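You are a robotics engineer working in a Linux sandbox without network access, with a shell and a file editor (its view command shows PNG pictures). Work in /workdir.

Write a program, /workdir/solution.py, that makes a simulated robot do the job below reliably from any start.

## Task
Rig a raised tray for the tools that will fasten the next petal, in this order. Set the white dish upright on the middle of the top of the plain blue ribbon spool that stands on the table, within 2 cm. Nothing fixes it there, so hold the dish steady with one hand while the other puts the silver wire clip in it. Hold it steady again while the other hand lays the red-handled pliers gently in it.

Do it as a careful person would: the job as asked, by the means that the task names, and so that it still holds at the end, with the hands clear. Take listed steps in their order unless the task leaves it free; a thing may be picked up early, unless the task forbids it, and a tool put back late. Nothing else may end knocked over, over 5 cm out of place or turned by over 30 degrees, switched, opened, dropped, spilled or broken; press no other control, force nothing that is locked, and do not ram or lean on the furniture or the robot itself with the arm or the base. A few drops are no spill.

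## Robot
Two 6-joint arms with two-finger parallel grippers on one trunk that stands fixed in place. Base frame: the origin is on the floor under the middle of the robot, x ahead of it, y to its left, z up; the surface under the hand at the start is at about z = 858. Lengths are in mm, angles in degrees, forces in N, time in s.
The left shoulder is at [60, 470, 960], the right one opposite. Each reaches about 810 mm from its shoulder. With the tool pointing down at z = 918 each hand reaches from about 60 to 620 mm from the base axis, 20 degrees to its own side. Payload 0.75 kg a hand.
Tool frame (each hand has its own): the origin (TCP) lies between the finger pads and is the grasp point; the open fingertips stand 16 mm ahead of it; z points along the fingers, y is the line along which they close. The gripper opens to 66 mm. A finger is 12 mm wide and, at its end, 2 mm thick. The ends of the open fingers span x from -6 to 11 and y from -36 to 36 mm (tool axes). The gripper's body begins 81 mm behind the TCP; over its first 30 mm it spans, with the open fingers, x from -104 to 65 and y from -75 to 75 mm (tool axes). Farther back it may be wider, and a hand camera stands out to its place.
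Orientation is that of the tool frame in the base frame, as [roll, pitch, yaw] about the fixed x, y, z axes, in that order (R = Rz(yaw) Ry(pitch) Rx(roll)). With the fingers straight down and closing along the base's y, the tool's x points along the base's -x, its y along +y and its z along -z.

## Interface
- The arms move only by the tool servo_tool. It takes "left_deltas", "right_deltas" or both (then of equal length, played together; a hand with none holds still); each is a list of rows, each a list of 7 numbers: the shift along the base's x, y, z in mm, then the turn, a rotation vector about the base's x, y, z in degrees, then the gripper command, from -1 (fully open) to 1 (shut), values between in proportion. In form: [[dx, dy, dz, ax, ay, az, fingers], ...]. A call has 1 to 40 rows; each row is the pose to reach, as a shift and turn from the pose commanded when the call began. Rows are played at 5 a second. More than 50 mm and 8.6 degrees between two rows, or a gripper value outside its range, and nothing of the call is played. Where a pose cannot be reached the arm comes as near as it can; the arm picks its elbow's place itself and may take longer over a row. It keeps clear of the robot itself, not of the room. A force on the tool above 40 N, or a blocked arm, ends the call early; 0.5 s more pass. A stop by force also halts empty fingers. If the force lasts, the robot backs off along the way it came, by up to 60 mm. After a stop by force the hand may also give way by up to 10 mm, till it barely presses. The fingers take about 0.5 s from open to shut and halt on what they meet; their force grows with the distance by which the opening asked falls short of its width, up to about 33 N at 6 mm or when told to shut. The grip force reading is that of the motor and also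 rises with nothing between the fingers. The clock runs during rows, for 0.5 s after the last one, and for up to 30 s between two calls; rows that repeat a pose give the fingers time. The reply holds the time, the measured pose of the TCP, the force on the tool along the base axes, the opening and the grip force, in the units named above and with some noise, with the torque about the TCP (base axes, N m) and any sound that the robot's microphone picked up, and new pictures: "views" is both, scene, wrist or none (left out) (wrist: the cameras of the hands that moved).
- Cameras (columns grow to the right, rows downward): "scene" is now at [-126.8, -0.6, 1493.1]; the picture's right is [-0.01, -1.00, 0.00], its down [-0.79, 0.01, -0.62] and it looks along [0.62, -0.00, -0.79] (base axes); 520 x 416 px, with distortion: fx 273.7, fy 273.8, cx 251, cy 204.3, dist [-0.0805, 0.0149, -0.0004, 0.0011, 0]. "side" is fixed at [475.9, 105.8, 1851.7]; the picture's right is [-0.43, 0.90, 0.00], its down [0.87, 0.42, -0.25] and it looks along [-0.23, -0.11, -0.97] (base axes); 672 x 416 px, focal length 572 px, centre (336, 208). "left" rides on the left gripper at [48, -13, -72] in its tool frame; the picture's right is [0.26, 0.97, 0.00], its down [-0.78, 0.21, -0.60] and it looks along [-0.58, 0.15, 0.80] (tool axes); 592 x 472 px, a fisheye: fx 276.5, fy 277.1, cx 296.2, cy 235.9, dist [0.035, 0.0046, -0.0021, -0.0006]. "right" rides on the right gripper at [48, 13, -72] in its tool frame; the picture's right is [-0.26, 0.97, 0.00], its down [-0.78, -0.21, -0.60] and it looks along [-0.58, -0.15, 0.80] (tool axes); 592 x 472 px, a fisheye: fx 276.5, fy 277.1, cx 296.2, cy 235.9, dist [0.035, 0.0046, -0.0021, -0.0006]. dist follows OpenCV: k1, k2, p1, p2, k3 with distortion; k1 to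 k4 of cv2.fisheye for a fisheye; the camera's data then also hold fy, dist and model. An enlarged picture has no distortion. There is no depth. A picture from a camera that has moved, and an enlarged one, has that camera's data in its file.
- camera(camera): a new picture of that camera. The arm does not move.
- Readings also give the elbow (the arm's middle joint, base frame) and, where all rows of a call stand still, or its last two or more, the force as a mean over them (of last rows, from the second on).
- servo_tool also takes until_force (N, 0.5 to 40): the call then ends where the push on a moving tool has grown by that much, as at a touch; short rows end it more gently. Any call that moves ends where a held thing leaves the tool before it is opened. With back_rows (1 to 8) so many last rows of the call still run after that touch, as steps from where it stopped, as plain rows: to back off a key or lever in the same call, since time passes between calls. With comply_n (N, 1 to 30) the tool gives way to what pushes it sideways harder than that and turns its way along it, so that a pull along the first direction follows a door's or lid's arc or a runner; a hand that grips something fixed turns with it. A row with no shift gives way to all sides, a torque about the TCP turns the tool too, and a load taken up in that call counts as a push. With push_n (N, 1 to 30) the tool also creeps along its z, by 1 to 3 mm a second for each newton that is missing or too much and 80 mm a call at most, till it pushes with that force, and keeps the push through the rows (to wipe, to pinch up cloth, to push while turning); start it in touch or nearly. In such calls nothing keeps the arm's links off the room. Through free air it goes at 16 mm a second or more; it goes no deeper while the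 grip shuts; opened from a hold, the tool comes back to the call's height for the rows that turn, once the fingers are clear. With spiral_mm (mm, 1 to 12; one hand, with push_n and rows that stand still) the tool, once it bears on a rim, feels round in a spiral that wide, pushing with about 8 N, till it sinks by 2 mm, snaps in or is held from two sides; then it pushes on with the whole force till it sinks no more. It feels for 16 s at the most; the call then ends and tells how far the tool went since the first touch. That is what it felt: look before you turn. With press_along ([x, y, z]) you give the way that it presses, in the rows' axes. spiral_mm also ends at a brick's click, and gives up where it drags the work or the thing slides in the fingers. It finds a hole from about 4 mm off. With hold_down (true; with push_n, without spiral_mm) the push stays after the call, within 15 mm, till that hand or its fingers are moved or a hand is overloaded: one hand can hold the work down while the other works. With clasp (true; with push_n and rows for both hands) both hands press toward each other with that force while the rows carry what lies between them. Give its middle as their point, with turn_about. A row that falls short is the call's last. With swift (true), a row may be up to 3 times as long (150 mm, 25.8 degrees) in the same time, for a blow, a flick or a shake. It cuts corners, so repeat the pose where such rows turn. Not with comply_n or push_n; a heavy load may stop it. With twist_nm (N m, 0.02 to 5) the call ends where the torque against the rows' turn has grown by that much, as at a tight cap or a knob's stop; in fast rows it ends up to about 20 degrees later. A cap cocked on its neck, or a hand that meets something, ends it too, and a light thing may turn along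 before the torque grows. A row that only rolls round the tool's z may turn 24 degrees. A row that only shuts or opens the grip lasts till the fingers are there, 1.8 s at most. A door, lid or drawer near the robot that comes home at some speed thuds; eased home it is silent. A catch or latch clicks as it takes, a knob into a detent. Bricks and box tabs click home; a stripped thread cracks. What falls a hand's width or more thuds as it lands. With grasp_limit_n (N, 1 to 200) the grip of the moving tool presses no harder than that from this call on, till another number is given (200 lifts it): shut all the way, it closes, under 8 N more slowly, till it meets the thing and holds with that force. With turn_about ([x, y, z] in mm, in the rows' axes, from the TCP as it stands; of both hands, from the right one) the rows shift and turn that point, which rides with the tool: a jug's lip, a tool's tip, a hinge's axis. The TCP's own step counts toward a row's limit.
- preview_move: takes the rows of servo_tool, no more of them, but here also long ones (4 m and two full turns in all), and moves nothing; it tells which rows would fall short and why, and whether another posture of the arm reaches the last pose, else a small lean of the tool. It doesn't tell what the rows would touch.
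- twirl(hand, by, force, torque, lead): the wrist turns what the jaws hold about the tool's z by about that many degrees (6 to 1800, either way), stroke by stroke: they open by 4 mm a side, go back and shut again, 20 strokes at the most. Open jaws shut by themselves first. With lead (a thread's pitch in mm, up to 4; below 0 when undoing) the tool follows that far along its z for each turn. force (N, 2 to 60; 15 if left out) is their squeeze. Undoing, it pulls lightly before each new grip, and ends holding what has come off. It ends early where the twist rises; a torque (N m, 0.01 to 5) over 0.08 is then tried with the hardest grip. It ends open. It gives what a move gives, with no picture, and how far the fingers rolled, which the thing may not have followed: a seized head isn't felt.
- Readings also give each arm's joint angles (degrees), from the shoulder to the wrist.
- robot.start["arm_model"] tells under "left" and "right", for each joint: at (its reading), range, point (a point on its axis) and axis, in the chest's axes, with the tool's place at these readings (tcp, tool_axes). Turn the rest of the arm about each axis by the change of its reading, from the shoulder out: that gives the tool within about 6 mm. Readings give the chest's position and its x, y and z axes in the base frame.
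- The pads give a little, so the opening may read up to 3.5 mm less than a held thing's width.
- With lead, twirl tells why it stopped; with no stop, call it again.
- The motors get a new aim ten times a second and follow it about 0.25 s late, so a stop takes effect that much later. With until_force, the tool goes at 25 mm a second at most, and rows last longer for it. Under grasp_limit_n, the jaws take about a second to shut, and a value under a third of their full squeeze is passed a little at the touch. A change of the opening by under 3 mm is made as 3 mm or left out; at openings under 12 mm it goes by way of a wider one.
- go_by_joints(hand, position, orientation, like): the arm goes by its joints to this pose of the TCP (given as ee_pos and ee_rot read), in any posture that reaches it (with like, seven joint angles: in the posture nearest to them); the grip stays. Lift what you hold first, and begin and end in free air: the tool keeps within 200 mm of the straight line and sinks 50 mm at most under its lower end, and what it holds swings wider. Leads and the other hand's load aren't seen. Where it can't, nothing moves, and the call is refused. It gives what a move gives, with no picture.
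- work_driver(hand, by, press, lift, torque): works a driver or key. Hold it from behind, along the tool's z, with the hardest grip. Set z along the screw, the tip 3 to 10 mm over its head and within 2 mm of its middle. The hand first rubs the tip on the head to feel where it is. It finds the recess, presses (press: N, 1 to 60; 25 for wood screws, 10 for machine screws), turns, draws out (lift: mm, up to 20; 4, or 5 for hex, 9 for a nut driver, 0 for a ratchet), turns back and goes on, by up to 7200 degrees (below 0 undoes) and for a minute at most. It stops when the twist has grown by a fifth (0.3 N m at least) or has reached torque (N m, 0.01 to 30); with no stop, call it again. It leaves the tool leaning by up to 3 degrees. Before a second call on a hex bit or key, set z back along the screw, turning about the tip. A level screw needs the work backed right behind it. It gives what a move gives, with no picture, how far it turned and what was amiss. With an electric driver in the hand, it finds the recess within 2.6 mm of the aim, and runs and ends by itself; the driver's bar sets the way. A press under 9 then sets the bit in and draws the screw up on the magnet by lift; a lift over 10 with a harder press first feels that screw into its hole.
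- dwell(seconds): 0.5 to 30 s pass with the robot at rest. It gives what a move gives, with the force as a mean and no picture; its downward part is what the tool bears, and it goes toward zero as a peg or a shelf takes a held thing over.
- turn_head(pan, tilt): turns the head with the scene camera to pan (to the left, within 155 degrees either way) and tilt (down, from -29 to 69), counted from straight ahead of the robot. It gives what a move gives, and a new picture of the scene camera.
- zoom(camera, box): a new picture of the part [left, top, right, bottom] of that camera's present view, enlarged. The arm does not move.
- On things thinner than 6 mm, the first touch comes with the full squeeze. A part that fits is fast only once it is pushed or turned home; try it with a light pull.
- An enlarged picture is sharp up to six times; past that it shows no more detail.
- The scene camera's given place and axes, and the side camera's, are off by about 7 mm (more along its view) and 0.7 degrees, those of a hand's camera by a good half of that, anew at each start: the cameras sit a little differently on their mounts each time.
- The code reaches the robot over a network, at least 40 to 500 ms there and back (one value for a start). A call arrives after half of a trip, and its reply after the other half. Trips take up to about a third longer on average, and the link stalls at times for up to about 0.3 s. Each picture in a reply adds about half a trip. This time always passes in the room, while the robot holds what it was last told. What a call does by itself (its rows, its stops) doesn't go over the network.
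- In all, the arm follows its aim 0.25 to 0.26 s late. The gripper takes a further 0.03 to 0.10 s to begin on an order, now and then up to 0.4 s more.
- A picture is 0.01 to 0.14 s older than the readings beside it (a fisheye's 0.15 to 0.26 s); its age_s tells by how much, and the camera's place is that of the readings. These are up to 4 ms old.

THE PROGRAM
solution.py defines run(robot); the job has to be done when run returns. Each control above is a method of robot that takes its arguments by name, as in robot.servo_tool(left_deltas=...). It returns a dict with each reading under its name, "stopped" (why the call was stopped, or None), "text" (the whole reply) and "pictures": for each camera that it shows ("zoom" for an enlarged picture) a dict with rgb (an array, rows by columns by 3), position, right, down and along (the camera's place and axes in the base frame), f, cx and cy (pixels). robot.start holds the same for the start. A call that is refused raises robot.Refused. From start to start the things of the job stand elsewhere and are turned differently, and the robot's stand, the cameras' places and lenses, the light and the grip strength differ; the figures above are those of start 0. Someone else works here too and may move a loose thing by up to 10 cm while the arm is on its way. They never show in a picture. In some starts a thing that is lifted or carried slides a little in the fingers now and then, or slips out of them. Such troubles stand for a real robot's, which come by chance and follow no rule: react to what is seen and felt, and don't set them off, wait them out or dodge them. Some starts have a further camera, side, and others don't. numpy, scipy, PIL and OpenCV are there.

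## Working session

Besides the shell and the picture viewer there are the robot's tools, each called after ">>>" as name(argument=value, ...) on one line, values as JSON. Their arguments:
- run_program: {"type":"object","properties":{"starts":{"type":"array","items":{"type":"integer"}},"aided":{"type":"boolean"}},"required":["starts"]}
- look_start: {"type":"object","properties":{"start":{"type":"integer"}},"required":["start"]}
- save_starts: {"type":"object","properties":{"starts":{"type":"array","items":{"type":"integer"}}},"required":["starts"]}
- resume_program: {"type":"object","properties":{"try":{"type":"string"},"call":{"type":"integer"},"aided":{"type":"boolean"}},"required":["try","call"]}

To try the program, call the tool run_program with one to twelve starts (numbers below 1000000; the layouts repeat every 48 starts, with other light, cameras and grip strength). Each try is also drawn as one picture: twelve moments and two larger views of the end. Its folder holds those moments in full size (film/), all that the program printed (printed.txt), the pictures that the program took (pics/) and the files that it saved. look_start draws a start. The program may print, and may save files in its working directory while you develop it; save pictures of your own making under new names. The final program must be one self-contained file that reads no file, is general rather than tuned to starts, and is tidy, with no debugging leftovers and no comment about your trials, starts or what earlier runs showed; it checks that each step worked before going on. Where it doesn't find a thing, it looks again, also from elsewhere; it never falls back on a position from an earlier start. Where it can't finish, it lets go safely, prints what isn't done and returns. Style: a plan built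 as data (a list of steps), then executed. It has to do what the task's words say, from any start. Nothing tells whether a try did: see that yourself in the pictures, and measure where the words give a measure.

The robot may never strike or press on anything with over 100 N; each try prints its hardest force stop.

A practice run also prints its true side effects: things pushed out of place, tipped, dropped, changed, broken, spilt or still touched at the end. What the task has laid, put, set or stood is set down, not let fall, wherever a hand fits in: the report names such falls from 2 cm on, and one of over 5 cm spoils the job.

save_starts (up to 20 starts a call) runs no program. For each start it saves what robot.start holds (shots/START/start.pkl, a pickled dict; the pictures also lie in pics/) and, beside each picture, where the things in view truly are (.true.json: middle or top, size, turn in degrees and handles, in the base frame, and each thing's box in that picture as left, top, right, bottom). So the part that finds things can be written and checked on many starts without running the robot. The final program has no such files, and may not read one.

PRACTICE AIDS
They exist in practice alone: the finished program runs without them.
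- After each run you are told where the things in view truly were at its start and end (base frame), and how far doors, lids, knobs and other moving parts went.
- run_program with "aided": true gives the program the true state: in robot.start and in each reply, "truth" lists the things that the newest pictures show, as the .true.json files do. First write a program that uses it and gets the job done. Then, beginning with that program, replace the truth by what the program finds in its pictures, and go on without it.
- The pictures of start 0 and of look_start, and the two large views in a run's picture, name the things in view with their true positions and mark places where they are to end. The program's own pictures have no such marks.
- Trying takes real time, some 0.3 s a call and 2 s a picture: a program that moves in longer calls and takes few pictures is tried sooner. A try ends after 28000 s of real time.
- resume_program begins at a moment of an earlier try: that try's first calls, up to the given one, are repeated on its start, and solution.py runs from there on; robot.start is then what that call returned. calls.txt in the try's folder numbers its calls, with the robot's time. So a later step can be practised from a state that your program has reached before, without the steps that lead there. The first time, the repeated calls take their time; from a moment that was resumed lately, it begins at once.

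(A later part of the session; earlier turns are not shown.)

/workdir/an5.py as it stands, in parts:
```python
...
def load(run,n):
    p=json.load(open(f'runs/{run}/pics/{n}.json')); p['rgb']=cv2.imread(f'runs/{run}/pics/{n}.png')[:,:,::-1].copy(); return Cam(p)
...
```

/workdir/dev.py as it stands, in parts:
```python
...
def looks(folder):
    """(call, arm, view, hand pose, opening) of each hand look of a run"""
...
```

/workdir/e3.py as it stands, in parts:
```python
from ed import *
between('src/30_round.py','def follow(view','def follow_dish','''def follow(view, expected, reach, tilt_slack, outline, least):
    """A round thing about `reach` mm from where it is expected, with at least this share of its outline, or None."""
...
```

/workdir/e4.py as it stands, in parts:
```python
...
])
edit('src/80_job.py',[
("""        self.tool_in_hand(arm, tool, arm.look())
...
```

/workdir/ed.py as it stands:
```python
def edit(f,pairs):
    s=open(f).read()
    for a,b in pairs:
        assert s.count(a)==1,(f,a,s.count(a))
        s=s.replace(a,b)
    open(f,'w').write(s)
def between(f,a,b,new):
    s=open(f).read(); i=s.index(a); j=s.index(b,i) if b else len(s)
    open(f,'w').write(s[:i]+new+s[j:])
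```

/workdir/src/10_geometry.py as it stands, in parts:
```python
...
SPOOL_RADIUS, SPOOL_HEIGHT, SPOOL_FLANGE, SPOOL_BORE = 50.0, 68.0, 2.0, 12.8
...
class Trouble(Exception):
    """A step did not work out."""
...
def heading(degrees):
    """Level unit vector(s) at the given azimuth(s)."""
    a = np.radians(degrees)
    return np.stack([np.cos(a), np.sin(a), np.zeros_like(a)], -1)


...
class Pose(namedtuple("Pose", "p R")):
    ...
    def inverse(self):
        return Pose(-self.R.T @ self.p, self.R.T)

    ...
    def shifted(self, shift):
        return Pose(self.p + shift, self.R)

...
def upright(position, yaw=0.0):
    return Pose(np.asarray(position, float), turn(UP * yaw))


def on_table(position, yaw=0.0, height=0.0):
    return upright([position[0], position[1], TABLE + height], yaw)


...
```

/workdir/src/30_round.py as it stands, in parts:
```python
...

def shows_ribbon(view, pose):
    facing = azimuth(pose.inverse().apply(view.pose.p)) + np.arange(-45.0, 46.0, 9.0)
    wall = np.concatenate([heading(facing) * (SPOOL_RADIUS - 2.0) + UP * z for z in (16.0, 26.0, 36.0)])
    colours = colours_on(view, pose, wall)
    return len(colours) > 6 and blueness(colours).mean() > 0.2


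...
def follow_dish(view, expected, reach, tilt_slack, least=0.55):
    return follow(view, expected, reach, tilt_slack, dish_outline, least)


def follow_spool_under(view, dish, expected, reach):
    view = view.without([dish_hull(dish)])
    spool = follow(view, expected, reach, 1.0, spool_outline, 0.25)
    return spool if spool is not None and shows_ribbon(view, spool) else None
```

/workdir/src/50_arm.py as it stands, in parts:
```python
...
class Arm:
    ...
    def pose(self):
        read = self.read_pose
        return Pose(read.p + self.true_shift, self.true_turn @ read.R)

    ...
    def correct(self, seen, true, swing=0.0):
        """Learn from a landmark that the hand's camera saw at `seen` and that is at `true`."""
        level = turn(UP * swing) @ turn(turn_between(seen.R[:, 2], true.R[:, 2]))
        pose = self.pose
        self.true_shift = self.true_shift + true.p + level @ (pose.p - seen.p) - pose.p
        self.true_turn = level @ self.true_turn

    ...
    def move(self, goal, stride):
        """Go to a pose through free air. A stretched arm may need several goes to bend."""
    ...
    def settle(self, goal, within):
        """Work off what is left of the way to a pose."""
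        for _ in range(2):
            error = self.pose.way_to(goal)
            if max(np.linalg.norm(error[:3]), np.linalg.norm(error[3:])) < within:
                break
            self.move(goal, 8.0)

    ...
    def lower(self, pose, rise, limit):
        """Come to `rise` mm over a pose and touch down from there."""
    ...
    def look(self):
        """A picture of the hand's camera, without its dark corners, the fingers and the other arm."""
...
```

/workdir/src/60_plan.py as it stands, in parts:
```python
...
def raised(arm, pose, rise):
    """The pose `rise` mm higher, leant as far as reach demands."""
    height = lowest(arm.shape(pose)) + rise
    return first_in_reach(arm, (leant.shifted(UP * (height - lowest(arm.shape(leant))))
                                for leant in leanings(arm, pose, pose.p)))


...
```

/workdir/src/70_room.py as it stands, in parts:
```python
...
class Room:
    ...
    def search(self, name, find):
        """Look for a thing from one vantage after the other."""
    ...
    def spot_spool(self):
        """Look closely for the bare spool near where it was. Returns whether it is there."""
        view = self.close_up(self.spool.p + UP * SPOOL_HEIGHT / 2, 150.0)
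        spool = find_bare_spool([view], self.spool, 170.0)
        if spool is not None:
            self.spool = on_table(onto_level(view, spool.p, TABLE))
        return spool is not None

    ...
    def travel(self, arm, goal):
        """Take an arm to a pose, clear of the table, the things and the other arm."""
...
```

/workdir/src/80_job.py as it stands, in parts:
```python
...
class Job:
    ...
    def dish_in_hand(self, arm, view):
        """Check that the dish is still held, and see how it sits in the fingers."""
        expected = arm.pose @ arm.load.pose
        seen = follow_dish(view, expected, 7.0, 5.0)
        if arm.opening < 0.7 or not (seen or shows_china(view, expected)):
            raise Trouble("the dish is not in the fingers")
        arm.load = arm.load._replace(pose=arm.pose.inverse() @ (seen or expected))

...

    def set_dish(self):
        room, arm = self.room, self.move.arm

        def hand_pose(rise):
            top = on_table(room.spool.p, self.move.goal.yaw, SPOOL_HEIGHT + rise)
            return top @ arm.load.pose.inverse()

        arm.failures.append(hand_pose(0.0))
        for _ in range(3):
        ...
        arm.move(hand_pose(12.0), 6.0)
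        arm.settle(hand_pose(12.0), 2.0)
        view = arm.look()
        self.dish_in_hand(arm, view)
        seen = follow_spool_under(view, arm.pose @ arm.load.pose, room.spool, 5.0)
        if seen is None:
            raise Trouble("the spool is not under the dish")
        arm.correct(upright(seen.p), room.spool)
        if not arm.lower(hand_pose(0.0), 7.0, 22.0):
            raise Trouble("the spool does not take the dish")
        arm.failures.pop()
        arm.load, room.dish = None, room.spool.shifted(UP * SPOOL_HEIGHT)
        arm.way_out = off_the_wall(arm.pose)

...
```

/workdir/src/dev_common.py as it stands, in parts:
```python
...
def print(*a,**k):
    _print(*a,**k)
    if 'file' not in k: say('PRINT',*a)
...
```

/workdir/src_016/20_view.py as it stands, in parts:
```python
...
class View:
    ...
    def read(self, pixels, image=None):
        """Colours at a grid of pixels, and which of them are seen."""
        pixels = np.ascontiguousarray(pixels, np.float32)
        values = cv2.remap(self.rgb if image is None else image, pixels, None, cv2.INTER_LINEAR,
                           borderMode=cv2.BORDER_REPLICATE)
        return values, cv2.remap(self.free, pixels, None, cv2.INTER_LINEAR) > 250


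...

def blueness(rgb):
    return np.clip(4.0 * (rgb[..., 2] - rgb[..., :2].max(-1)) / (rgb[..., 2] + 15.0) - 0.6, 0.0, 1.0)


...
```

```bash
cd /workdir && cat src/60_plan.py
```

```text
# ----------------------------------------------------------------------------
# Choosing hands and poses by reach and room
# ----------------------------------------------------------------------------
CAMERA_PLACE = np.array([48.0, 0.0, -82.0])  # from between the fingertips, in the tool's frame
WALL_LEAN, WALL_GRIP_RADIUS, WALL_GRIP_DEPTH, DISH_OPENING = 24.0, 53.5, 3.0, 30.0
DISH_BALLS = np.vstack([np.c_[heading(np.arange(0.0, 360.0, 15.0)) * r + UP * z, np.full(24, size)]
                        for r, z, size in ((53.0, 31.0, 2.5), (46.0, 17.0, 3.0), (30.0, 3.0, 3.0))])

Tool = namedtuple("Tool", "name find half_height holds openings widths release balls middle rest side_leans rolls")
CLIP = Tool(
    name="clip", find=find_clip, half_height=CLIP_HALF_HEIGHT, holds=[upright([0.0, 0.0, 0.0])],
    openings=(40.0, 22.0), widths=(2.5, 18.0), release=20.0,
    balls=np.array([(x, 0, 0, 6) for x in (-26, -13, 0, 13, 26)], float), middle=0.0,
    rest=upright(UP * (DISH_FLOOR + CLIP_HALF_HEIGHT)), side_leans=(0, -10, 10, -20, 20), rolls=(0, -12, 12, -24, 24))
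PLIERS = Tool(  # taken by one handle, which leaves their spring slack
    name="pliers", find=find_pliers, half_height=PLIERS_HALF_HEIGHT,
    holds=[upright([-36.0, side * 18.5, 0.0], -side * 32.0) for side in (-1.0, 1.0)],
    openings=(34.0,), widths=(6.0, 19.0), release=24.0,
    balls=np.array([(x, side * y, 0, r) for side in (-1, 1) for x, y, r in (
        (33, 8, 4), (16, 6, 5), (-10, 14, 7), (-28, 13, 7), (-42, 23, 8), (-54, 30, 8), (-66, 31, 7), (-78, 31, 6))], float),
    middle=-22.0, rest=Pose(np.array([4.0, 0.0, 22.5]), turn([0.0, 17.5, 0.0])), side_leans=(0,), rolls=(0, -10, 10))

Pinch = namedtuple("Pinch", "toward flip slant")  # azimuth on the rim; which finger is inside; lean along the rim
AZIMUTHS = np.arange(0.0, 360.0, 12.0)
PINCHES = [Pinch(*p) for p in product(AZIMUTHS, (False, True), (0.0, -18.0, 18.0, 35.0))]
CARRYING_SLANTS = (0.0, -18.0)  # with greater ones the dish hides the spool from the hand's camera
Move = namedtuple("Move", "merit arm grip goal pinch")  # an arm takes a thing by a grip to a goal
NO_MOVE = Move(-np.inf, None, None, None, None)


def comfort(margin, enough):
    """Merit of a margin: zero when there is enough of it, falling ever faster below that."""
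    return -10.0 * (np.maximum(enough - np.asarray(margin), 0.0) / enough) ** 2


def best_of(moves):
    return max(moves, key=lambda move: move.merit, default=NO_MOVE)


def dish_grip(pinch):
    """The gripper's pose in the dish's frame when it pinches the wall."""
    axes = tool_axes(pinch.toward + (-90.0 if pinch.flip else 90.0), WALL_LEAN - 0.11 * pinch.slant, pinch.toward)
    rim = heading(pinch.toward) * WALL_GRIP_RADIUS + UP * DISH_HEIGHT - PAD_MIDDLE * axes[:, 0]
    return (Pose(rim, axes).backed(-10.0) @ turned([0.0, pinch.slant, 0.0])).backed(10.0 - WALL_GRIP_DEPTH)


def off_the_wall(pose):
    """The way out from a pinch: steeper than the wall, since the arm lags most in rising."""
    return pose.backed(25.0).shifted(UP * 24.0)


def fingertip_height(pose, opening):
    corners = [(x, side * (opening / 2 + 1.5), FINGERTIP) for x in (-0.5, 9.5) for side in (-1.0, 1.0)]
    return float(pose.apply(corners)[:, 2].min())


def tool_grip(tool, hold, flip, lean, side_lean):
    """The gripper's pose in a lying tool's frame, with the fingertips down at its underside."""
    pose = tool.holds[hold] @ turned([side_lean, lean, 0.0]) @ Pose(np.zeros(3), tool_axes(180.0 * flip))
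    pose = pose.shifted(-PAD_MIDDLE * pose.R[:, 0])
    return pose.backed((fingertip_height(pose, tool.openings[-1]) + tool.half_height) / pose.R[2, 2])


def lowest(balls):
    return float((balls[:, 2] - balls[:, 3]).min())


def leanings(arm, pose, pivot):
    """The pose, leant ever more toward the shoulder about a point."""
    axis = heading(azimuth(arm.shoulder - pivot) + 90.0)
    for lean in (0.0, 4.0, 8.0, 12.0, 17.0, 24.0, 32.0):
        yield Pose(pivot, turn(axis * lean)) @ pose.shifted(-pivot)


def first_in_reach(arm, poses):
    """The first pose that the arm reaches without stretching, else the one that comes nearest to that."""
    best, least = None, np.inf
    for pose in poses:
        lack = max(4.0 - arm.ease(pose), STRETCH_ROOM - arm.slack(pose))
        if lack < least:
            best, least = pose, lack
        if least <= 0.0:
            break
    return best


def raised(arm, pose, rise):
    """The pose `rise` mm higher, leant as far as reach demands."""
    height = lowest(arm.shape(pose)) + rise
    return first_in_reach(arm, (leant.shifted(UP * (height - lowest(arm.shape(leant))))
                                for leant in leanings(arm, pose, pose.p)))


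def facing(arm, point, offset, axes):
    """The pose that has a point at `offset` in the tool's frame, with these axes as far as reach allows."""
    return first_in_reach(arm, leanings(arm, Pose(point - axes @ offset, axes), point))


def rest_pose(arm):
    return Pose(np.array([270.0, 430.0 * arm.side, TABLE + 230.0]), TOOL_DOWN)


def gap_to_spool(balls, spool):
    return gap_to_pillar(balls, spool.p, SPOOL_RADIUS, TABLE + SPOOL_HEIGHT)


def gap_to_dish(balls, dish):
    return gap_to_pillar(balls, dish.p, DISH_RADIUS, dish.p[2] + DISH_HEIGHT)


def gap_to_table(balls):
    """Height over the table, where things of some height may stand outside the work area."""
    outside = np.any(np.abs(balls[:, :2] - WORK_MIDDLE[:2]) > WORK_HALF, axis=1) & (balls[:, 0] > WORK_MIDDLE[0] - 100.0)
    return float((balls[:, 2] - balls[:, 3] - TABLE - 50.0 * outside).min())


def pinch_merit(arm, dish, pinch, spool=None):
    """How well an arm can pinch the dish there; `spool` is given where it stands beside the dish."""
    pose = dish @ dish_grip(pinch)
    ease = min(arm.ease(pose), arm.ease(pose.backed(40.0)))
    if ease < 0.0:
        return -np.inf
    merit = comfort(ease, 20.0) + comfort(ease, 70.0) / 20.0 - 0.5 * pinch.flip - ((pinch.slant - 8.0) / 25.0) ** 2
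    merit -= arm.reluctance(pose)
    if spool is not None:
        balls = arm.balls(pose, DISH_OPENING)
        merit += 3.0 * comfort(min(gap_to_spool(balls, spool), gap_to_table(balls[2 * len(FINGER_BALLS):])), 25.0)
    return float(merit)


def plan_dish(arms, dish, spool):
    """The best way to take the dish (`pinch`) and to stand it on the spool (`goal`, turned to suit the arm)."""
    top = spool.shifted(UP * SPOOL_HEIGHT)
    beside = spool if dish.p[2] < TABLE + SPOOL_HEIGHT / 2 else None
    moves = []
    for arm, flip, slant in product(arms, (False, True), CARRYING_SLANTS):
        pinches = [Pinch(toward, flip, slant) for toward in AZIMUTHS]
        takes = [pinch_merit(arm, dish, pinch, beside) for pinch in pinches]
        sets = [pinch_merit(arm, top, pinch) for pinch in pinches]
        for (take, first), (put, last) in product(zip(takes, pinches), zip(sets, pinches)):
            swing = wrap(last.toward - first.toward)
            merit = take + put - abs(swing) / 200.0 - level_distance(arm.shoulder, dish.p) / 200.0
            moves.append(Move(merit, arm, None, swing, first))
    best = best_of(moves)
    if best.merit == -np.inf:
        return NO_MOVE
    return best._replace(grip=dish_grip(best.pinch), goal=upright(top.p, best.goal))


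def plan_slide(arms, dish, contents):
    """The best pinch on the dish where it stands, clear of the balls `contents`."""
    def merit(arm, pinch):
        room = gap_between(arm.balls(dish @ dish_grip(pinch), DISH_OPENING), contents)
        return pinch_merit(arm, dish, pinch) + float(comfort(room, 16.0))

    return best_of(Move(merit(arm, pinch), arm, None, None, pinch) for arm, pinch in product(arms, PINCHES))


class ToolPlanner:
    """Finds how one arm can pick a tool off the table and lay it in the dish while the other holds that."""

    def __init__(self, arms, tool, spool, dish):
        self.arms, self.tool, self.spool, self.dish = arms, tool, spool, dish
        self.grips = list(product(range(len(tool.holds)), (False, True), np.arange(-42.0, 43.0, 7.0), tool.side_leans))
        self.holds, self.lays = {}, {}

    def holds_of(self, arm):
        """The pinches within an arm's reach: their merits, the pinches, and the arm's balls in each."""
        if arm not in self.holds:
            rated = [(pinch_merit(arm, self.dish, pinch), pinch) for pinch in PINCHES]
            rated = [(merit, pinch) for merit, pinch in rated if merit > -np.inf]
            balls = [arm.balls(self.dish @ dish_grip(pinch), 20.0) for _, pinch in rated]
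            self.holds[arm] = np.array([merit for merit, _ in rated]), [pinch for _, pinch in rated], np.array(balls)
        return self.holds[arm]

    def pick_merit(self, arm, grip, lying):
        pose = lying @ tool_grip(self.tool, *grip)
        ease = min(arm.ease(pose), arm.ease(pose.shifted(UP * 35.0)))
        if ease < 0.0:
            return -np.inf
        low, high = (arm.balls(pose.shifted(UP * rise), self.tool.openings[0]) for rise in (0.0, 35.0))
        balls = np.vstack([low, high])
        gap = min(gap_to_spool(balls, self.spool), gap_to_dish(balls, self.dish),
                  gap_to_table(low[2 * len(FINGER_BALLS):]) - 8.0)
        if gap < 2.0:
            return -np.inf
        steepness = np.degrees(np.arcsin(unit(pose.R @ CAMERA_PLACE)[2]))
        return float(comfort(ease, 16.0) + comfort(gap, 20.0) + comfort(steepness, 35.0) - arm.reluctance(pose)
                     - (grip[2] / 30.0) ** 2 - (grip[3] / 12.0) ** 2)

    def lay(self, arm, grip):
        """The best way to lay the tool in the dish from this grip."""
        if (arm, grip) not in self.lays:
            self.lays[arm, grip] = self.search_lay(arm, tool_grip(self.tool, *grip))
        return self.lays[arm, grip]

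    def search_lay(self, arm, grip):
        merits, pinches, holding = self.holds_of(arm.other)
        dish_balls = place_balls(self.dish, DISH_BALLS)
        best = NO_MOVE

        def gaps(balls):
            flat = holding.reshape(-1, 4)
            each = (cdist(flat[:, :3], balls[:, :3]) - balls[:, 3]).min(1) - flat[:, 3]
            return each.reshape(len(holding), -1).min(1)

        for roll, yaw in product(self.tool.rolls if pinches else (), AZIMUTHS):
            goal = upright(self.dish.p, yaw) @ self.tool.rest @ turned([roll, 0.0, 0.0])
            pose = goal @ grip
            ease = min(arm.ease(pose), arm.ease(pose.shifted(UP * 20.0)))
            merit = comfort(ease, 20.0) - (roll / 15.0) ** 2
            if ease < 0.0 or merit <= best.merit:
                continue
            balls = arm.balls(pose, self.tool.release)
            merit += comfort(gap_between(balls[np.r_[3:9, 12:len(balls)]], dish_balls) + 2.0, 8.0)
            room, load_room = gaps(balls), gaps(place_balls(goal, self.tool.balls))
            totals = merit + merits + comfort(room, 35.0) + comfort(load_room, 16.0)
            totals[(room < 6.0) | (load_room < 3.0)] = -np.inf
            if totals.max() > best.merit:
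                best = Move(float(totals.max()), arm, grip, goal, pinches[np.argmax(totals)])
        return best

    def picks(self, lying):
        rated = [(self.pick_merit(arm, grip, lying), arm, grip) for arm, grip in product(self.arms, self.grips)]
        return sorted((pick for pick in rated if pick[0] > -np.inf), key=lambda pick: -pick[0])

    def direct(self, lying):
        """The best way from where the tool lies into the dish."""
        best = NO_MOVE
        for merit, arm, grip in self.picks(lying):
            if merit > best.merit:
                lay = self.lay(arm, grip)
                if lay.arm is not None:
                    twist = (arm.unfold(lay.goal @ lay.grip) - arm.unfold(lying @ lay.grip))[-1]
                    best = best_of([best, lay._replace(merit=merit + lay.merit - (twist / 200.0) ** 2)])
        return best

    def detour(self, lying, spots):
        """The best way to put the tool down on one of these spots, so that it can then go into the dish."""
        plain = [pair for pair in product(self.arms, self.grips) if pair[1][3] == 0]
        good = sorted(plain, key=lambda pair: -self.lay(*pair).merit)[:6]
        places = []
        for spot, yaw in product(spots, np.arange(0.0, 360.0, 20.0)):
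            place = on_table(spot, yaw, self.tool.half_height) @ upright([-self.tool.middle, 0.0, 0.0])
            merit = max(self.pick_merit(*pair, place) + self.lay(*pair).merit for pair in good)
            places.append((merit - level_distance(place.p, lying.p) / 400.0, place))
        best = NO_MOVE
        picks = self.picks(lying)
        for (merit, place), (pick_merit, arm, grip) in product(sorted(places, key=lambda p: -p[0]), picks[:12]):
            if merit + 0.5 * pick_merit > best.merit:
                total = merit + 0.5 * (pick_merit + self.pick_merit(arm, grip, place))
                best = best_of([best, Move(total, arm, tool_grip(self.tool, *grip), place, None)])
        return best
```

```bash
cd /workdir && python3 - <<'EOF'
from ed import *
edit('src/20_view.py',[("""def blueness(rgb):
    return np.clip(4.0 * (rgb[..., 2] - rgb[..., :2].max(-1)) / (rgb[..., 2] + 15.0) - 0.6, 0.0, 1.0)""",
"""def blueness(rgb, least=0.15):
    return np.clip(4.0 * ((rgb[..., 2] - rgb[..., :2].max(-1)) / (rgb[..., 2] + 15.0) - least), 0.0, 1.0)""")])
edit('src/30_round.py',[("def shows_ribbon(view, pose):","def shows_ribbon(view, pose, least=0.15):"),
("blueness(colours).mean() > 0.2","blueness(colours, least).mean() > 0.2"),
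("""def follow_spool_under(view, dish, expected, reach):
    view""",'''def follow_spool_under(view, dish, expected, reach):
    """The spool near where it is expected, or None. In the dish's shade its ribbon is only faintly blue."""
    view'''),
("shows_ribbon(view, spool) else None","shows_ribbon(view, spool, 0.04) else None")])
between('src/80_job.py',"    def set_dish(self):","        if not arm.lower(hand_pose(0.0), 7.0, 22.0):",
'''    def sight_spool(self, arm, reach):
        """Bring an arm's idea of the spool under the carried dish in line with its camera. Returns whether it is there."""
        room = self.room
        view = arm.look()
        self.dish_in_hand(arm, view)
        seen = follow_spool_under(view, arm.pose @ arm.load.pose, room.spool, reach)
        if seen is not None:
            arm.correct(upright(seen.p), room.spool)
        return seen is not None

    def set_dish(self):
        room, arm = self.room, self.move.arm

        def hand_pose(rise):
            top = on_table(room.spool.p, self.move.goal.yaw, SPOOL_HEIGHT + rise)
            return top @ arm.load.pose.inverse()

        arm.failures.append(hand_pose(0.0))
        for _ in range(3):
            room.travel(arm, raised(arm, hand_pose(0.0), 22.0))
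            if self.sight_spool(arm, 9.0):
                break
            room.travel(arm, raised(arm, arm.load.home, 26.0))
            if not room.spot_spool():
                raise Trouble("the spool is not where it was")
        else:
            raise Trouble("the spool is not under the dish")
        arm.move(hand_pose(12.0), 6.0)
        arm.settle(hand_pose(12.0), 2.0)
        if not self.sight_spool(arm, 5.0):
            raise Trouble("the spool is not under the dish")
''')
EOF
./build.sh && python3 - <<'EOF'
import sys; sys.argv=['x']
exec(open('/workdir/dev.py').read())
import re
def P(line):
    m=re.search(r'<\[(.*?)\] y(\S+)',line); return upright(np.array(m[1].split(),float))
# false-positive check: put the expected spool 60..100 mm away from the true one and see whether it is 'found'
rng=np.random.default_rng(0)
tot=fp=miss=0
for f in sorted(glob.glob('runs/02[01]*')):
    txt=open(f+'/dev.txt').read().split('\n'); L={l[0]:l for l in looks(f)}
    for i,l in enumerate(txt):
        if 'follow_spool_under' in l and int(l.split()[0]) in L:
            n=int(l.split()[0]); v=L[n][2]
            d=[x for x in txt[:i] if 'follow_dish =' in x][-1]
            if 'None' in d: continue
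            o=[x for x in txt[i-4:i] if 'outline' in x]; sp=P(l) if 'None' not in l else P(o[-1])
            dish=follow_dish(v,P(d),3.,3.) or P(d)
            r=follow_spool_under(v,dish,sp.shifted(rng.normal(size=3)*3),9.)
            if r is None: miss+=1; print('miss',f,n)
            for k in range(2):
                e=sp.shifted(heading(rng.uniform(0,360))*rng.uniform(50,100))
                r=follow_spool_under(v,dish,e,9.); tot+=1
                if r is not None: fp+=1; print('fp',f,n,(e.p-sp.p).round(),(r.p-sp.p).round())
print(tot,fp,miss)
EOF
```

```text
1884 solution.py
82 0 0
```

>>> run_program(starts=[83,84,30,32,33,35], aided=true)

```text
start 83: the program ran to its end; ended at 457 s after 177 calls; force stops 0; side effects: none; picture: runs/023_start83/film.png
truly, at the start (base frame, mm): sprinkle dish middle [308.0, -281.0, 875.0], turned -143.0 degrees; spare plain ribbon spool middle [333.0, -1.0, 892.0], turned -176.0 degrees; wire clip middle [392.0, 113.0, 863.0], turned 17.0 degrees; needle nose pliers middle [346.0, 273.0, 864.0], turned -116.0 degrees; wire clip jaw middle [397.0, 107.0, 863.0], turned to -0.0 degrees (shut 0.0, open 30.0); pliers handle middle [314.0, 298.0, 864.0], turned to -0.0 degrees (shut 0.0, open 17.0)
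truly, at the end (base frame, mm): sprinkle dish middle [335.0, 2.0, 943.0], turned -135.0 degrees; spare plain ribbon spool middle [333.0, -1.0, 892.0], turned -176.0 degrees; wire clip middle [328.0, 2.0, 938.0], turned 60.0 degrees; needle nose pliers middle [353.0, -16.0, 958.0], turned 170.0 degrees; blue tub lid middle [600.0, 625.0, 916.0], turned -82.0 degrees; right mouse button middle [644.0, 383.0, 884.0], slid to -0.0 (shut 0.0, open 1.0); pliers handle middle [368.0, 23.0, 963.0], turned to -0.0 degrees (shut 0.0, open 17.0); left mouse button middle [647.0, 355.0, 884.0], slid to -0.0 (shut 0.0, open 1.0); snowflake sprinkles tub middle [600.0, 625.0, 888.0], turned -82.0 degrees; red hat mesh square middle [630.0, -594.0, 885.0], its own corners [[497.0, -555.0, 921.0], [501.0, -636.0, 936.0], [763.0, -628.0, 939.0], [759.0, -541.0, 922.0]], 54% lying open
truly, parts that move: wire clip jaw turns from 0 (shut) to 30 (open) degrees: -0 at the start, -0 to -0 on the way, -0 at the end; pliers handle turns from 0 (shut) to 17 (open) degrees: -0 at the start, -0 to -0 on the way, -0 at the end; right mouse button slides from 0 (shut) to 1 (open) mm: -0 at the start, -0 to -0 on the way, -0 at the end; left mouse button slides from 0 (shut) to 1 (open) mm: -0 at the start, -0 to -0 on the way, -0 at the end; scroll wheel turns from 0 (shut) to 360 (open) degrees: 0 at the start, 0 to 0 on the way, 0 at the end
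Trouble: the left arm was stopped in row 6 (left hand): the held thing left the tool; the commanded pose is now the measured one.
Done: the dish stands on the spool with the clip and the pliers in it.

start 84: the program ran to its end; ended at 328 s after 151 calls; force stops 0; side effects: none; picture: runs/023_start84/film.png
truly, at the start (base frame, mm): sprinkle dish middle [285.0, -108.0, 875.0], turned -68.0 degrees; spare plain ribbon spool middle [311.0, 40.0, 892.0], turned -14.0 degrees; wire clip middle [279.0, 188.0, 863.0], turned 114.0 degrees; needle nose pliers middle [434.0, 235.0, 864.0], turned -74.0 degrees; pliers handle middle [393.0, 232.0, 864.0], turned to -0.0 degrees (shut 0.0, open 17.0); wire clip jaw middle [285.0, 195.0, 863.0], turned to -0.0 degrees (shut 0.0, open 30.0); left mouse button middle [647.0, 405.0, 884.0], slid to -0.0 (shut 0.0, open 1.0); scroll wheel middle [641.0, 419.0, 881.0], turned to 0.0 degrees (shut 0.0, open 360.0); right mouse button middle [644.0, 433.0, 884.0], slid to -0.0 (shut 0.0, open 1.0); computer mouse middle [674.0, 422.0, 878.0], turned -84.0 degrees; wooden dowel middle [715.0, 470.0, 876.0], turned 155.0 degrees
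truly, at the end (base frame, mm): sprinkle dish middle [318.0, 41.0, 943.0], turned -66.0 degrees; spare plain ribbon spool middle [311.0, 40.0, 892.0], turned -14.0 degrees; wire clip middle [315.0, 45.0, 938.0], turned 45.0 degrees; needle nose pliers middle [323.0, 64.0, 958.0], turned -82.0 degrees; pliers handle middle [283.0, 66.0, 964.0], turned to -0.0 degrees (shut 0.0, open 17.0); wire clip jaw middle [323.0, 42.0, 938.0], turned to -0.0 degrees (shut 0.0, open 30.0); scroll wheel middle [641.0, 419.0, 881.0], turned to 0.0 degrees (shut 0.0, open 360.0); right mouse button middle [644.0, 433.0, 884.0], slid to -0.0 (shut 0.0, open 1.0); left mouse button middle [647.0, 405.0, 884.0], slid to -0.0 (shut 0.0, open 1.0); red hat mesh square middle [630.0, -544.0, 885.0], its own corners [[497.0, -505.0, 921.0], [501.0, -586.0, 936.0], [763.0, -578.0, 939.0], [759.0, -491.0, 922.0]], 54% lying open; blue tub lid middle [600.0, 675.0, 916.0], turned -82.0 degrees
truly, parts that move: pliers handle turns from 0 (shut) to 17 (open) degrees: -0 at the start, -0 to -0 on the way, -0 at the end; wire clip jaw turns from 0 (shut) to 30 (open) degrees: -0 at the start, -0 to 3.2 on the way, -0 at the end; left mouse button slides from 0 (shut) to 1 (open) mm: -0 at the start, -0 to -0 on the way, -0 at the end; scroll wheel turns from 0 (shut) to 360 (open) degrees: 0 at the start, 0 to 0 on the way, 0 at the end; right mouse button slides from 0 (shut) to 1 (open) mm: -0 at the start, -0 to -0 on the way, -0 at the end
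Done: the dish stands on the spool with the clip and the pliers in it.

start 30: the program ran to its end; ended at 367 s after 157 calls; force stops 0; side effects: none; picture: runs/023_start30/film.png
truly, at the start (base frame, mm): sprinkle dish middle [411.0, -230.0, 875.0], turned 101.0 degrees; spare plain ribbon spool middle [464.0, -70.0, 892.0], turned -108.0 degrees; wire clip middle [304.0, 6.0, 863.0], turned 65.0 degrees; needle nose pliers middle [474.0, 269.0, 864.0], turned 58.0 degrees; wire clip jaw middle [312.0, 6.0, 863.0], turned to -0.0 degrees (shut 0.0, open 30.0); pliers handle middle [503.0, 240.0, 864.0], turned to -0.0 degrees (shut 0.0, open 17.0); left mouse button middle [697.0, 305.0, 884.0], slid to -0.0 (shut 0.0, open 1.0)
truly, at the end (base frame, mm): sprinkle dish middle [470.0, -79.0, 943.0], turned 101.0 degrees; spare plain ribbon spool middle [464.0, -70.0, 892.0], turned -108.0 degrees; wire clip middle [464.0, -79.0, 938.0], turned 83.0 degrees; needle nose pliers middle [463.0, -58.0, 964.0], turned -8.0 degrees; pliers handle middle [449.0, -97.0, 965.0], turned to -0.0 degrees (shut 0.0, open 17.0); wire clip jaw middle [472.0, -76.0, 938.0], turned to -0.0 degrees (shut 0.0, open 30.0); blue tub lid middle [650.0, 575.0, 916.0], turned -82.0 degrees
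truly, parts that move: wire clip jaw turns from 0 (shut) to 30 (open) degrees: -0 at the start, -0 to -0 on the way, -0 at the end; pliers handle turns from 0 (shut) to 17 (open) degrees: -0 at the start, -0 to -0 on the way, -0 at the end; left mouse button slides from 0 (shut) to 1 (open) mm: -0 at the start, -0 to -0 on the way, -0 at the end; right mouse button slides from 0 (shut) to 1 (open) mm: -0 at the start, -0 to -0 on the way, -0 at the end; scroll wheel turns from 0 (shut) to 360 (open) degrees: 0 at the start, 0 to 0 on the way, 0 at the end
Done: the dish stands on the spool with the clip and the pliers in it.

start 32: the program ran to its end; ended at 377 s after 161 calls; force stops 0; side effects: none; picture: runs/023_start32/film.png
truly, at the start (base frame, mm): sprinkle dish middle [409.0, -140.0, 875.0], turned 117.0 degrees; spare plain ribbon spool middle [412.0, 80.0, 892.0], turned -142.0 degrees; wire clip middle [311.0, 122.0, 863.0], turned 112.0 degrees; needle nose pliers middle [283.0, 229.0, 864.0], turned 46.0 degrees; pliers handle middle [306.0, 195.0, 864.0], turned to -0.0 degrees (shut 0.0, open 17.0); wire clip jaw middle [317.0, 128.0, 863.0], turned to -0.0 degrees (shut 0.0, open 30.0); left mouse button middle [647.0, 355.0, 884.0], slid to -0.0 (shut 0.0, open 1.0)
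truly, at the end (base frame, mm): sprinkle dish middle [411.0, 76.0, 943.0], turned 115.0 degrees; spare plain ribbon spool middle [412.0, 80.0, 892.0], turned -142.0 degrees; wire clip middle [405.0, 75.0, 938.0], turned 75.0 degrees; needle nose pliers middle [401.0, 93.0, 959.0], turned -40.0 degrees; pliers handle middle [369.0, 67.0, 964.0], turned to -0.0 degrees (shut 0.0, open 17.0); wire clip jaw middle [413.0, 77.0, 938.0], turned to -0.0 degrees (shut 0.0, open 30.0); blue tub lid middle [600.0, 625.0, 916.0], turned -82.0 degrees; scroll wheel middle [641.0, 368.0, 881.0], turned to 0.0 degrees (shut 0.0, open 360.0); right mouse button middle [644.0, 383.0, 884.0], slid to -0.0 (shut 0.0, open 1.0); left mouse button middle [647.0, 355.0, 884.0], slid to -0.0 (shut 0.0, open 1.0); red hat mesh square middle [630.0, -594.0, 885.0], its own corners [[497.0, -555.0, 921.0], [501.0, -636.0, 936.0], [763.0, -628.0, 939.0], [759.0, -541.0, 922.0]], 54% lying open
truly, parts that move: pliers handle turns from 0 (shut) to 17 (open) degrees: -0 at the start, -0 to -0 on the way, -0 at the end; wire clip jaw turns from 0 (shut) to 30 (open) degrees: -0 at the start, -0 to -0 on the way, -0 at the end; left mouse button slides from 0 (shut) to 1 (open) mm: -0 at the start, -0 to -0 on the way, -0 at the end; right mouse button slides from 0 (shut) to 1 (open) mm: -0 at the start, -0 to -0 on the way, -0 at the end; scroll wheel turns from 0 (shut) to 360 (open) degrees: 0 at the start, 0 to 0 on the way, 0 at the end
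Done: the dish stands on the spool with the clip and the pliers in it.

start 33: the program ran to its end; ended at 451 s after 192 calls; force stops 0; side effects: none; picture: runs/023_start33/film.png
truly, at the start (base frame, mm): sprinkle dish middle [333.0, -170.0, 875.0], turned 125.0 degrees; spare plain ribbon spool middle [410.0, 10.0, 892.0], turned 161.0 degrees; wire clip middle [320.0, 204.0, 863.0], turned -101.0 degrees; needle nose pliers middle [469.0, 186.0, 864.0], turned -80.0 degrees; wire clip jaw middle [311.0, 202.0, 863.0], turned to -0.0 degrees (shut 0.0, open 30.0); pliers handle middle [428.0, 188.0, 864.0], turned to -0.0 degrees (shut 0.0, open 17.0)
truly, at the end (base frame, mm): sprinkle dish middle [405.0, 15.0, 943.0], turned 114.0 degrees; spare plain ribbon spool middle [410.0, 10.0, 892.0], turned 161.0 degrees; wire clip middle [407.0, 13.0, 938.0], turned -86.0 degrees; needle nose pliers middle [424.0, 9.0, 959.0], turned -177.0 degrees; pliers handle middle [430.0, 50.0, 964.0], turned to -0.0 degrees (shut 0.0, open 17.0)
truly, parts that move: wire clip jaw turns from 0 (shut) to 30 (open) degrees: -0 at the start, -0 to -0 on the way, -0 at the end; pliers handle turns from 0 (shut) to 17 (open) degrees: -0 at the start, -0 to -0 on the way, -0 at the end; left mouse button slides from 0 (shut) to 1 (open) mm: -0 at the start, -0 to -0 on the way, -0 at the end; scroll wheel turns from 0 (shut) to 360 (open) degrees: 0 at the start, 0 to 0 on the way, 0 at the end; right mouse button slides from 0 (shut) to 1 (open) mm: -0 at the start, -0 to -0 on the way, -0 at the end
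Trouble: the dish is not where it was.
Trouble: the left arm was stopped in row 7 (left hand): the held thing left the tool; the commanded pose is now the measured one.
Done: the dish stands on the spool with the clip and the pliers in it.

start 35: the program ran to its end; ended at 331 s after 149 calls; force stops 0; side effects: none; picture: runs/023_start35/film.png
truly, at the start (base frame, mm): sprinkle dish middle [308.0, -281.0, 875.0], turned -143.0 degrees; spare plain ribbon spool middle [333.0, -1.0, 892.0], turned -176.0 degrees; wire clip middle [392.0, 113.0, 863.0], turned 17.0 degrees; needle nose pliers middle [346.0, 273.0, 864.0], turned -116.0 degrees; wire clip jaw middle [397.0, 107.0, 863.0], turned to -0.0 degrees (shut 0.0, open 30.0); pliers handle middle [314.0, 298.0, 864.0], turned to -0.0 degrees (shut 0.0, open 17.0); left mouse button middle [647.0, 355.0, 884.0], slid to -0.0 (shut 0.0, open 1.0); scroll wheel middle [641.0, 368.0, 881.0], turned to 0.0 degrees (shut 0.0, open 360.0); right mouse button middle [644.0, 383.0, 884.0], slid to -0.0 (shut 0.0, open 1.0)
truly, at the end (base frame, mm): sprinkle dish middle [341.0, -5.0, 943.0], turned -140.0 degrees; spare plain ribbon spool middle [333.0, -2.0, 892.0], turned -176.0 degrees; wire clip middle [341.0, -4.0, 938.0], turned 45.0 degrees; needle nose pliers middle [342.0, 19.0, 958.0], turned -64.0 degrees; blue tub lid middle [600.0, 625.0, 916.0], turned -82.0 degrees; pliers handle middle [303.0, 8.0, 964.0], turned to -0.0 degrees (shut 0.0, open 17.0); wire clip jaw middle [349.0, -7.0, 938.0], turned to -0.0 degrees (shut 0.0, open 30.0); snowflake sprinkles tub middle [600.0, 625.0, 888.0], turned -82.0 degrees; right mouse button middle [644.0, 383.0, 884.0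], slid to -0.0 (shut 0.0, open 1.0); scroll wheel middle [641.0, 368.0, 881.0], turned to 0.0 degrees (shut 0.0, open 360.0); left mouse button middle [647.0, 355.0, 884.0], slid to -0.0 (shut 0.0, open 1.0)
truly, parts that move: wire clip jaw turns from 0 (shut) to 30 (open) degrees: -0 at the start, -0 to -0 on the way, -0 at the end; pliers handle turns from 0 (shut) to 17 (open) degrees: -0 at the start, -0 to -0 on the way, -0 at the end; left mouse button slides from 0 (shut) to 1 (open) mm: -0 at the start, -0 to -0 on the way, -0 at the end; scroll wheel turns from 0 (shut) to 360 (open) degrees: 0 at the start, 0 to 0 on the way, 0 at the end; right mouse button slides from 0 (shut) to 1 (open) mm: -0 at the start, -0 to -0 on the way, -0 at the end
Done: the dish stands on the spool with the clip and the pliers in it.
```

```bash
cd /workdir && python3 rep.py 023
```

```text
023_start30 365 s [6: off 169.0 true 169] take_dish w3.7 [49: off 5.6 true 6] take_tool clip w9.6 w3.3 [103: off 11.0 true 11] take_tool pliers w14.4 w3.3 [155: off 9.3 true 11] 
   157 PRINT Done: the dish stands on the spool with the clip and the pliers in it.
023_start32 376 s [6: off 220.0 true 220] take_dish w3.8 [49: off 3.8 true 2] take_tool clip w9.9 w3.8 [103: off 5.3 true 5] take_tool pliers w13.9 w3.2 [159: off 4.7 true 4] 
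   161 PRINT Done: the dish stands on the spool with the clip and the pliers in it.
023_start33 448 s [6: off 196.3 true 196] take_dish follow_dish:None@23 
   23 PRINT Trouble: the dish is not where it was.
   follow_dish:None@29 [29: off 120.1 true 120] take_dish w2.2 [61: off 3.2 true 2] take_tool clip w8.9 w3.8 [110: off 7.3 true 5] take_tool pliers w11.8 
   126 STOPPED stopped in row 7 (left hand): the held thing left the tool; the commanded pose is now the measured one
   
   126 PRINT Trouble: the left arm was stopped in row 7 (left hand): the held thing left the tool; the commanded pose
   [133: off 7.2 true 5] take_tool pliers w16.1 w2.6 [190: off 7.7 true 7] 
   192 PRINT Done: the dish stands on the spool with the clip and the pliers in it.
023_start35 329 s [6: off 281.0 true 281] take_dish w3.2 [48: off 5.7 true 7] take_tool clip w9.0 w2.8 [97: off 9.0 true 10] take_tool pliers w12.0 w3.5 [147: off 7.8 true 9] 
   149 PRINT Done: the dish stands on the spool with the clip and the pliers in it.
023_start83 452 s [6: off 281.1 true 281] take_dish w2.5 [48: off 2.1 true 3] take_tool clip w9.8 w3.0 [99: off 4.4 true 5] take_tool pliers w12.0 
   116 STOPPED stopped in row 6 (left hand): the held thing left the tool; the commanded pose is now the measured one
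   
   116 PRINT Trouble: the left arm was stopped in row 6 (left hand): the held thing left the tool; the commanded pose
   [123: off 4.8 true 5] take_tool pliers w15.8 w2.5 [175: off 2.8 true 4] 
   177 PRINT Done: the dish stands on the spool with the clip and the pliers in it.
023_start84 327 s [6: off 150.6 true 150] take_dish w3.4 [48: off 2.1 true 3] take_tool clip w9.4 w3.1 [101: off 6.3 true 8] take_tool pliers w11.3 w2.7 [149: off 6.4 true 7] 
   151 PRINT Done: the dish stands on the spool with the clip and the pliers in it.
```

View /workdir/runs/023_start30/film.png

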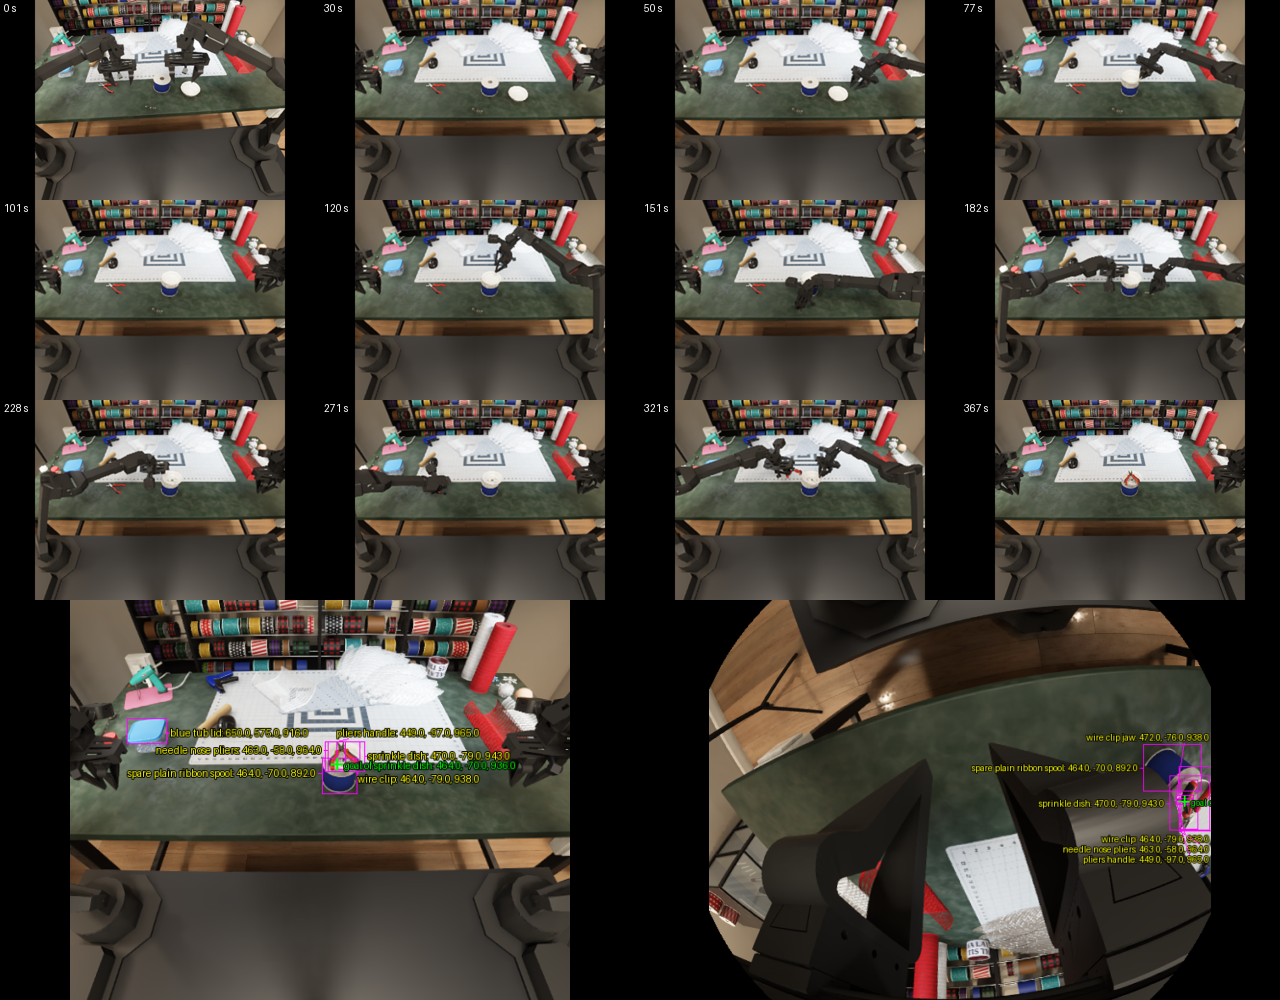

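```bash
cd /workdir && awk '$1>=103' runs/023_start30/dev.txt | grep -v "outline\|match" | grep -v "TRUE clip\|TRUE spool" | cut -c1-230 | tail -75; ls runs/023_start30/pics | tail -12
```

```text
116   275     fit_pliers = (<[450.7 201.5 861. ] y-153 t0.0>, 0.62) 
116   275     sight <[503.7 271.9 864.5] y70 t0.0> shift [  6.4 -12.3  -6.2] miss [-1.1 -2.8  0.  -0.2  0.2 -0. ] False
117   280     shut left 14.4 moved [ 0.2 -0.6 -0.4] force [3.8, -4.4, 7.1]
118   282       TRUE pliers (476.0, 267.0, 896.0) 58.0 0
118   282     move left by 32/0 to [466.1 241.6 907.8] err [ 0.9 -2.1 -1. ] 0.4 ease 92 slack 167 w 14.4
119   282     look left <[467.  239.5 906.8] y-143 t137.9> w 14.4
119   282     fit_pliers = (<[513.8 273.7 885.9] y68 t9.0>, 0.89) 
119   282 > hold_dish
120   286       TRUE pliers (468.0, 208.0, 909.0) 39.0 12
120   286     move left by 51/22 to [456.3 192.5 922.4] err [-0.2 -1.1 -0.5] 0.6 ease 72 slack 164 w 14.4
121   288       TRUE pliers (469.0, 209.0, 934.0) 39.0 12
121   288     move left by 26/1 to [456.3 192.5 947.6] err [ 0.4  0.6 -0.9] 0.2 ease 79 slack 156 w 14.4
122   293       TRUE pliers (441.0, 98.0, 945.0) -1.0 23
122   293     move left by 98/41 to [427.  100.  950.7] err [-0.3  0.8  0.1] 0.9 ease 30 slack 171 w 14.4
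123   295       TRUE pliers (443.0, 99.0, 933.0) -2.0 22
123   295     move left by 13/1 to [427.  100.  937.7] err [1.  1.8 0.8] 0.2 ease 25 slack 178 w 14.4
123   295 > pinch_dish right (288.00, False, 0.00)
124   296       TRUE pliers (443.0, 99.0, 932.0) -2.0 22
125   303       TRUE pliers (442.0, 100.0, 930.0) -2.0 22
125   303     move right by 365/31 to [ 502.8 -159.5 1019.4] err [1.  0.1 1.2] 1.5 ease 19 slack 32 w 30.3
126   303     look right <[ 503.8 -159.3 1020.6] y-162 t156.2> w 30.3
126   303     follow_dish = <[476.9 -86.6 924.5] y0 t0.5> 
126   303     correct right seen-true [-1.7  6.5 -1.5] tilt 0.5 now [ 12.2 -13.4   2.2] [ 0.1  1.  -1.8]
127   306       TRUE pliers (442.0, 100.0, 929.0) -2.0 22
127   306     move right by 37/1 to [ 501.4 -155.2  987.3] err [-0.2  0.  -3.8] 0.7 ease 26 slack 47 w 30.3
128   306     look right <[ 501.2 -155.2  983.5] y-162 t156.0> w 30.3
128   306     follow_dish = <[478.4 -93.  925.8] y0 t0.2> 
128   306     correct right seen-true [-0.2  0.1 -0.2] tilt 0.2 now [ 12.3 -13.3   2.6] [-0.1  0.9 -1.8]
129   308     move right by 7/1 to [ 500.1 -151.3  978.2] err [-0.9  0.2  0.4] 0.1 ease 28 slack 51 w 30.3
130   310     move right by 24/0 to [ 497.1 -142.1  956.3] err [-1.  -1.1  7.4] 0.7 ease 32 slack 56 w 30.3
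131   312       TRUE pliers (442.0, 100.0, 928.0) -2.0 22
131   312     move right by 8/1 to [ 497.1 -142.1  956.3] err [ 0.   0.4 -0.2] 0.3 ease 32 slack 56 w 30.3
133   316       TRUE dish (469.0, -80.0, 944.0) 102.0 2
133   316     shut right 3.3 moved [0.1 0.1 0.1] force [-0.9, -1.3, 1.2]
133   316 > lay_tool pliers
134   318       TRUE pliers (447.0, 44.0, 928.0) -4.0 22
134   318     move left by 56/3 to [432.1  46.4 946.3] err [1.6 1.  0.6] 0.6 ease 33 slack 137 w 14.4
135   321       TRUE pliers (446.0, 38.0, 1014.0) -6.0 23
135   321     move left by 89/1 to [ 432.1   46.4 1036.1] err [ 1.3 -3.3 -3.3] 0.2 ease 64 slack 100 w 14.4
136   324       TRUE dish (469.0, -80.0, 943.0) 102.0 2
136   324       TRUE pliers (450.0, -66.0, 1017.0) -13.0 23
136   324     move left by 101/7 to [ 441.2  -57.9 1031.1] err [-2.  -0.2  2.3] 0.4 ease 21 slack 39 w 14.4
137   326       TRUE pliers (452.0, -64.0, 1006.0) -12.0 23
137   326     move left by 8/4 to [ 441.2  -57.9 1025.2] err [ 0.4  0.5 -0.6] 0.5 ease 13 slack 29 w 14.4
138   326     look left <[ 441.6  -57.4 1024.6] y162 t143.9> w 14.4
138   326     fit_pliers = (<[478.1 -95.8 999.4] y-7 t27.0>, 0.95) 
138   326     follow_dish = <[483.1 -90.1 923. ] y0 t2.3> 
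138   326     correct left seen-true [ 4.5  3.  -3. ] tilt 0.0 now [  1.9 -15.3   9.2] [-3.7 -1.   0.8]
139   330       TRUE pliers (463.0, -57.0, 983.0) -12.0 23
139   330     move left by 26/1 to [ 446.3  -54.6 1003.8] err [1.1 1.1 0.8] 0.3 ease 19 slack 37 w 14.4
140   332       TRUE pliers (463.0, -58.0, 972.0) -10.0 20
140   332     move left by 14/0 to [446.3 -54.6 991. ] err [ 0.7  0.4 -0.4] 0.4 ease 22 slack 42 w 14.4
141   334       TRUE dish (469.0, -80.0, 943.0) 102.0 0
141   334       TRUE pliers (464.0, -58.0, 966.0) -9.0 19
142   336     feel left lim 30.0 drift [-0.2 -1.5] 0.0/5 9.1/10 9.2/2
142   336     -> True
143   337       TRUE pliers (463.0, -57.0, 967.0) -9.0 19
144   340       TRUE dish (469.0, -79.0, 943.0) 101.0 0
144   340       TRUE pliers (463.0, -58.0, 964.0) -8.0 3
145   343     move left by 32/0 to [ 446.3  -54.6 1014.8] err [ 0.4 -0.4 -3.9] 0.5 ease 16 slack 32 w 24.8
146   350       TRUE dish (470.0, -79.0, 943.0) 101.0 1
146   350       TRUE pliers (463.0, -58.0, 965.0) -8.0 4
146   350     move left by 522/43 to [ 270.  430. 1088.] err [-0.9  0.3 -6.8] 1.4 ease 52 slack 231 w 24.8
146   350 > release_dish
148   354       TRUE dish (470.0, -79.0, 943.0) 101.0 0
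148   354       TRUE pliers (463.0, -58.0, 964.0) -8.0 3
149   357     move right by 48/1 to [ 500.3 -151.7 1003.1] err [ 2.8  2.  -0.8] 0.4 ease 21 slack 39 w 28.5
149   357 > survey
150   364     move right by 374/30 to [ 270. -430. 1088.] err [-1.4  0.4 -0.8] 1.1 ease 53 slack 226 w 28.5
155   365     follow_dish = <[479.2 -90.2 927.7] y0 t0.3> 
155   365     follow_spool_under = <[477.1 -82.4 857.7] y-0 t0.3> 
155   365   spool <[476.9 -82.2 858. ] y0 t0.0> dish <[481.1 -90.5 926. ] y0 t0.0> off 9.3 head [-0.  0.  0.]
156   365     shows_pliers_in = True 
157   365     shows_pliers_in = True 
157   365 PRINT Done: the dish stands on the spool with the clip and the pliers in it.
187_zoom.json
187_zoom.png
188_zoom.json
188_zoom.png
189_zoom.json
189_zoom.png
190_zoom.json
190_zoom.png
191_zoom.json
191_zoom.png
192_zoom.json
192_zoom.png
```

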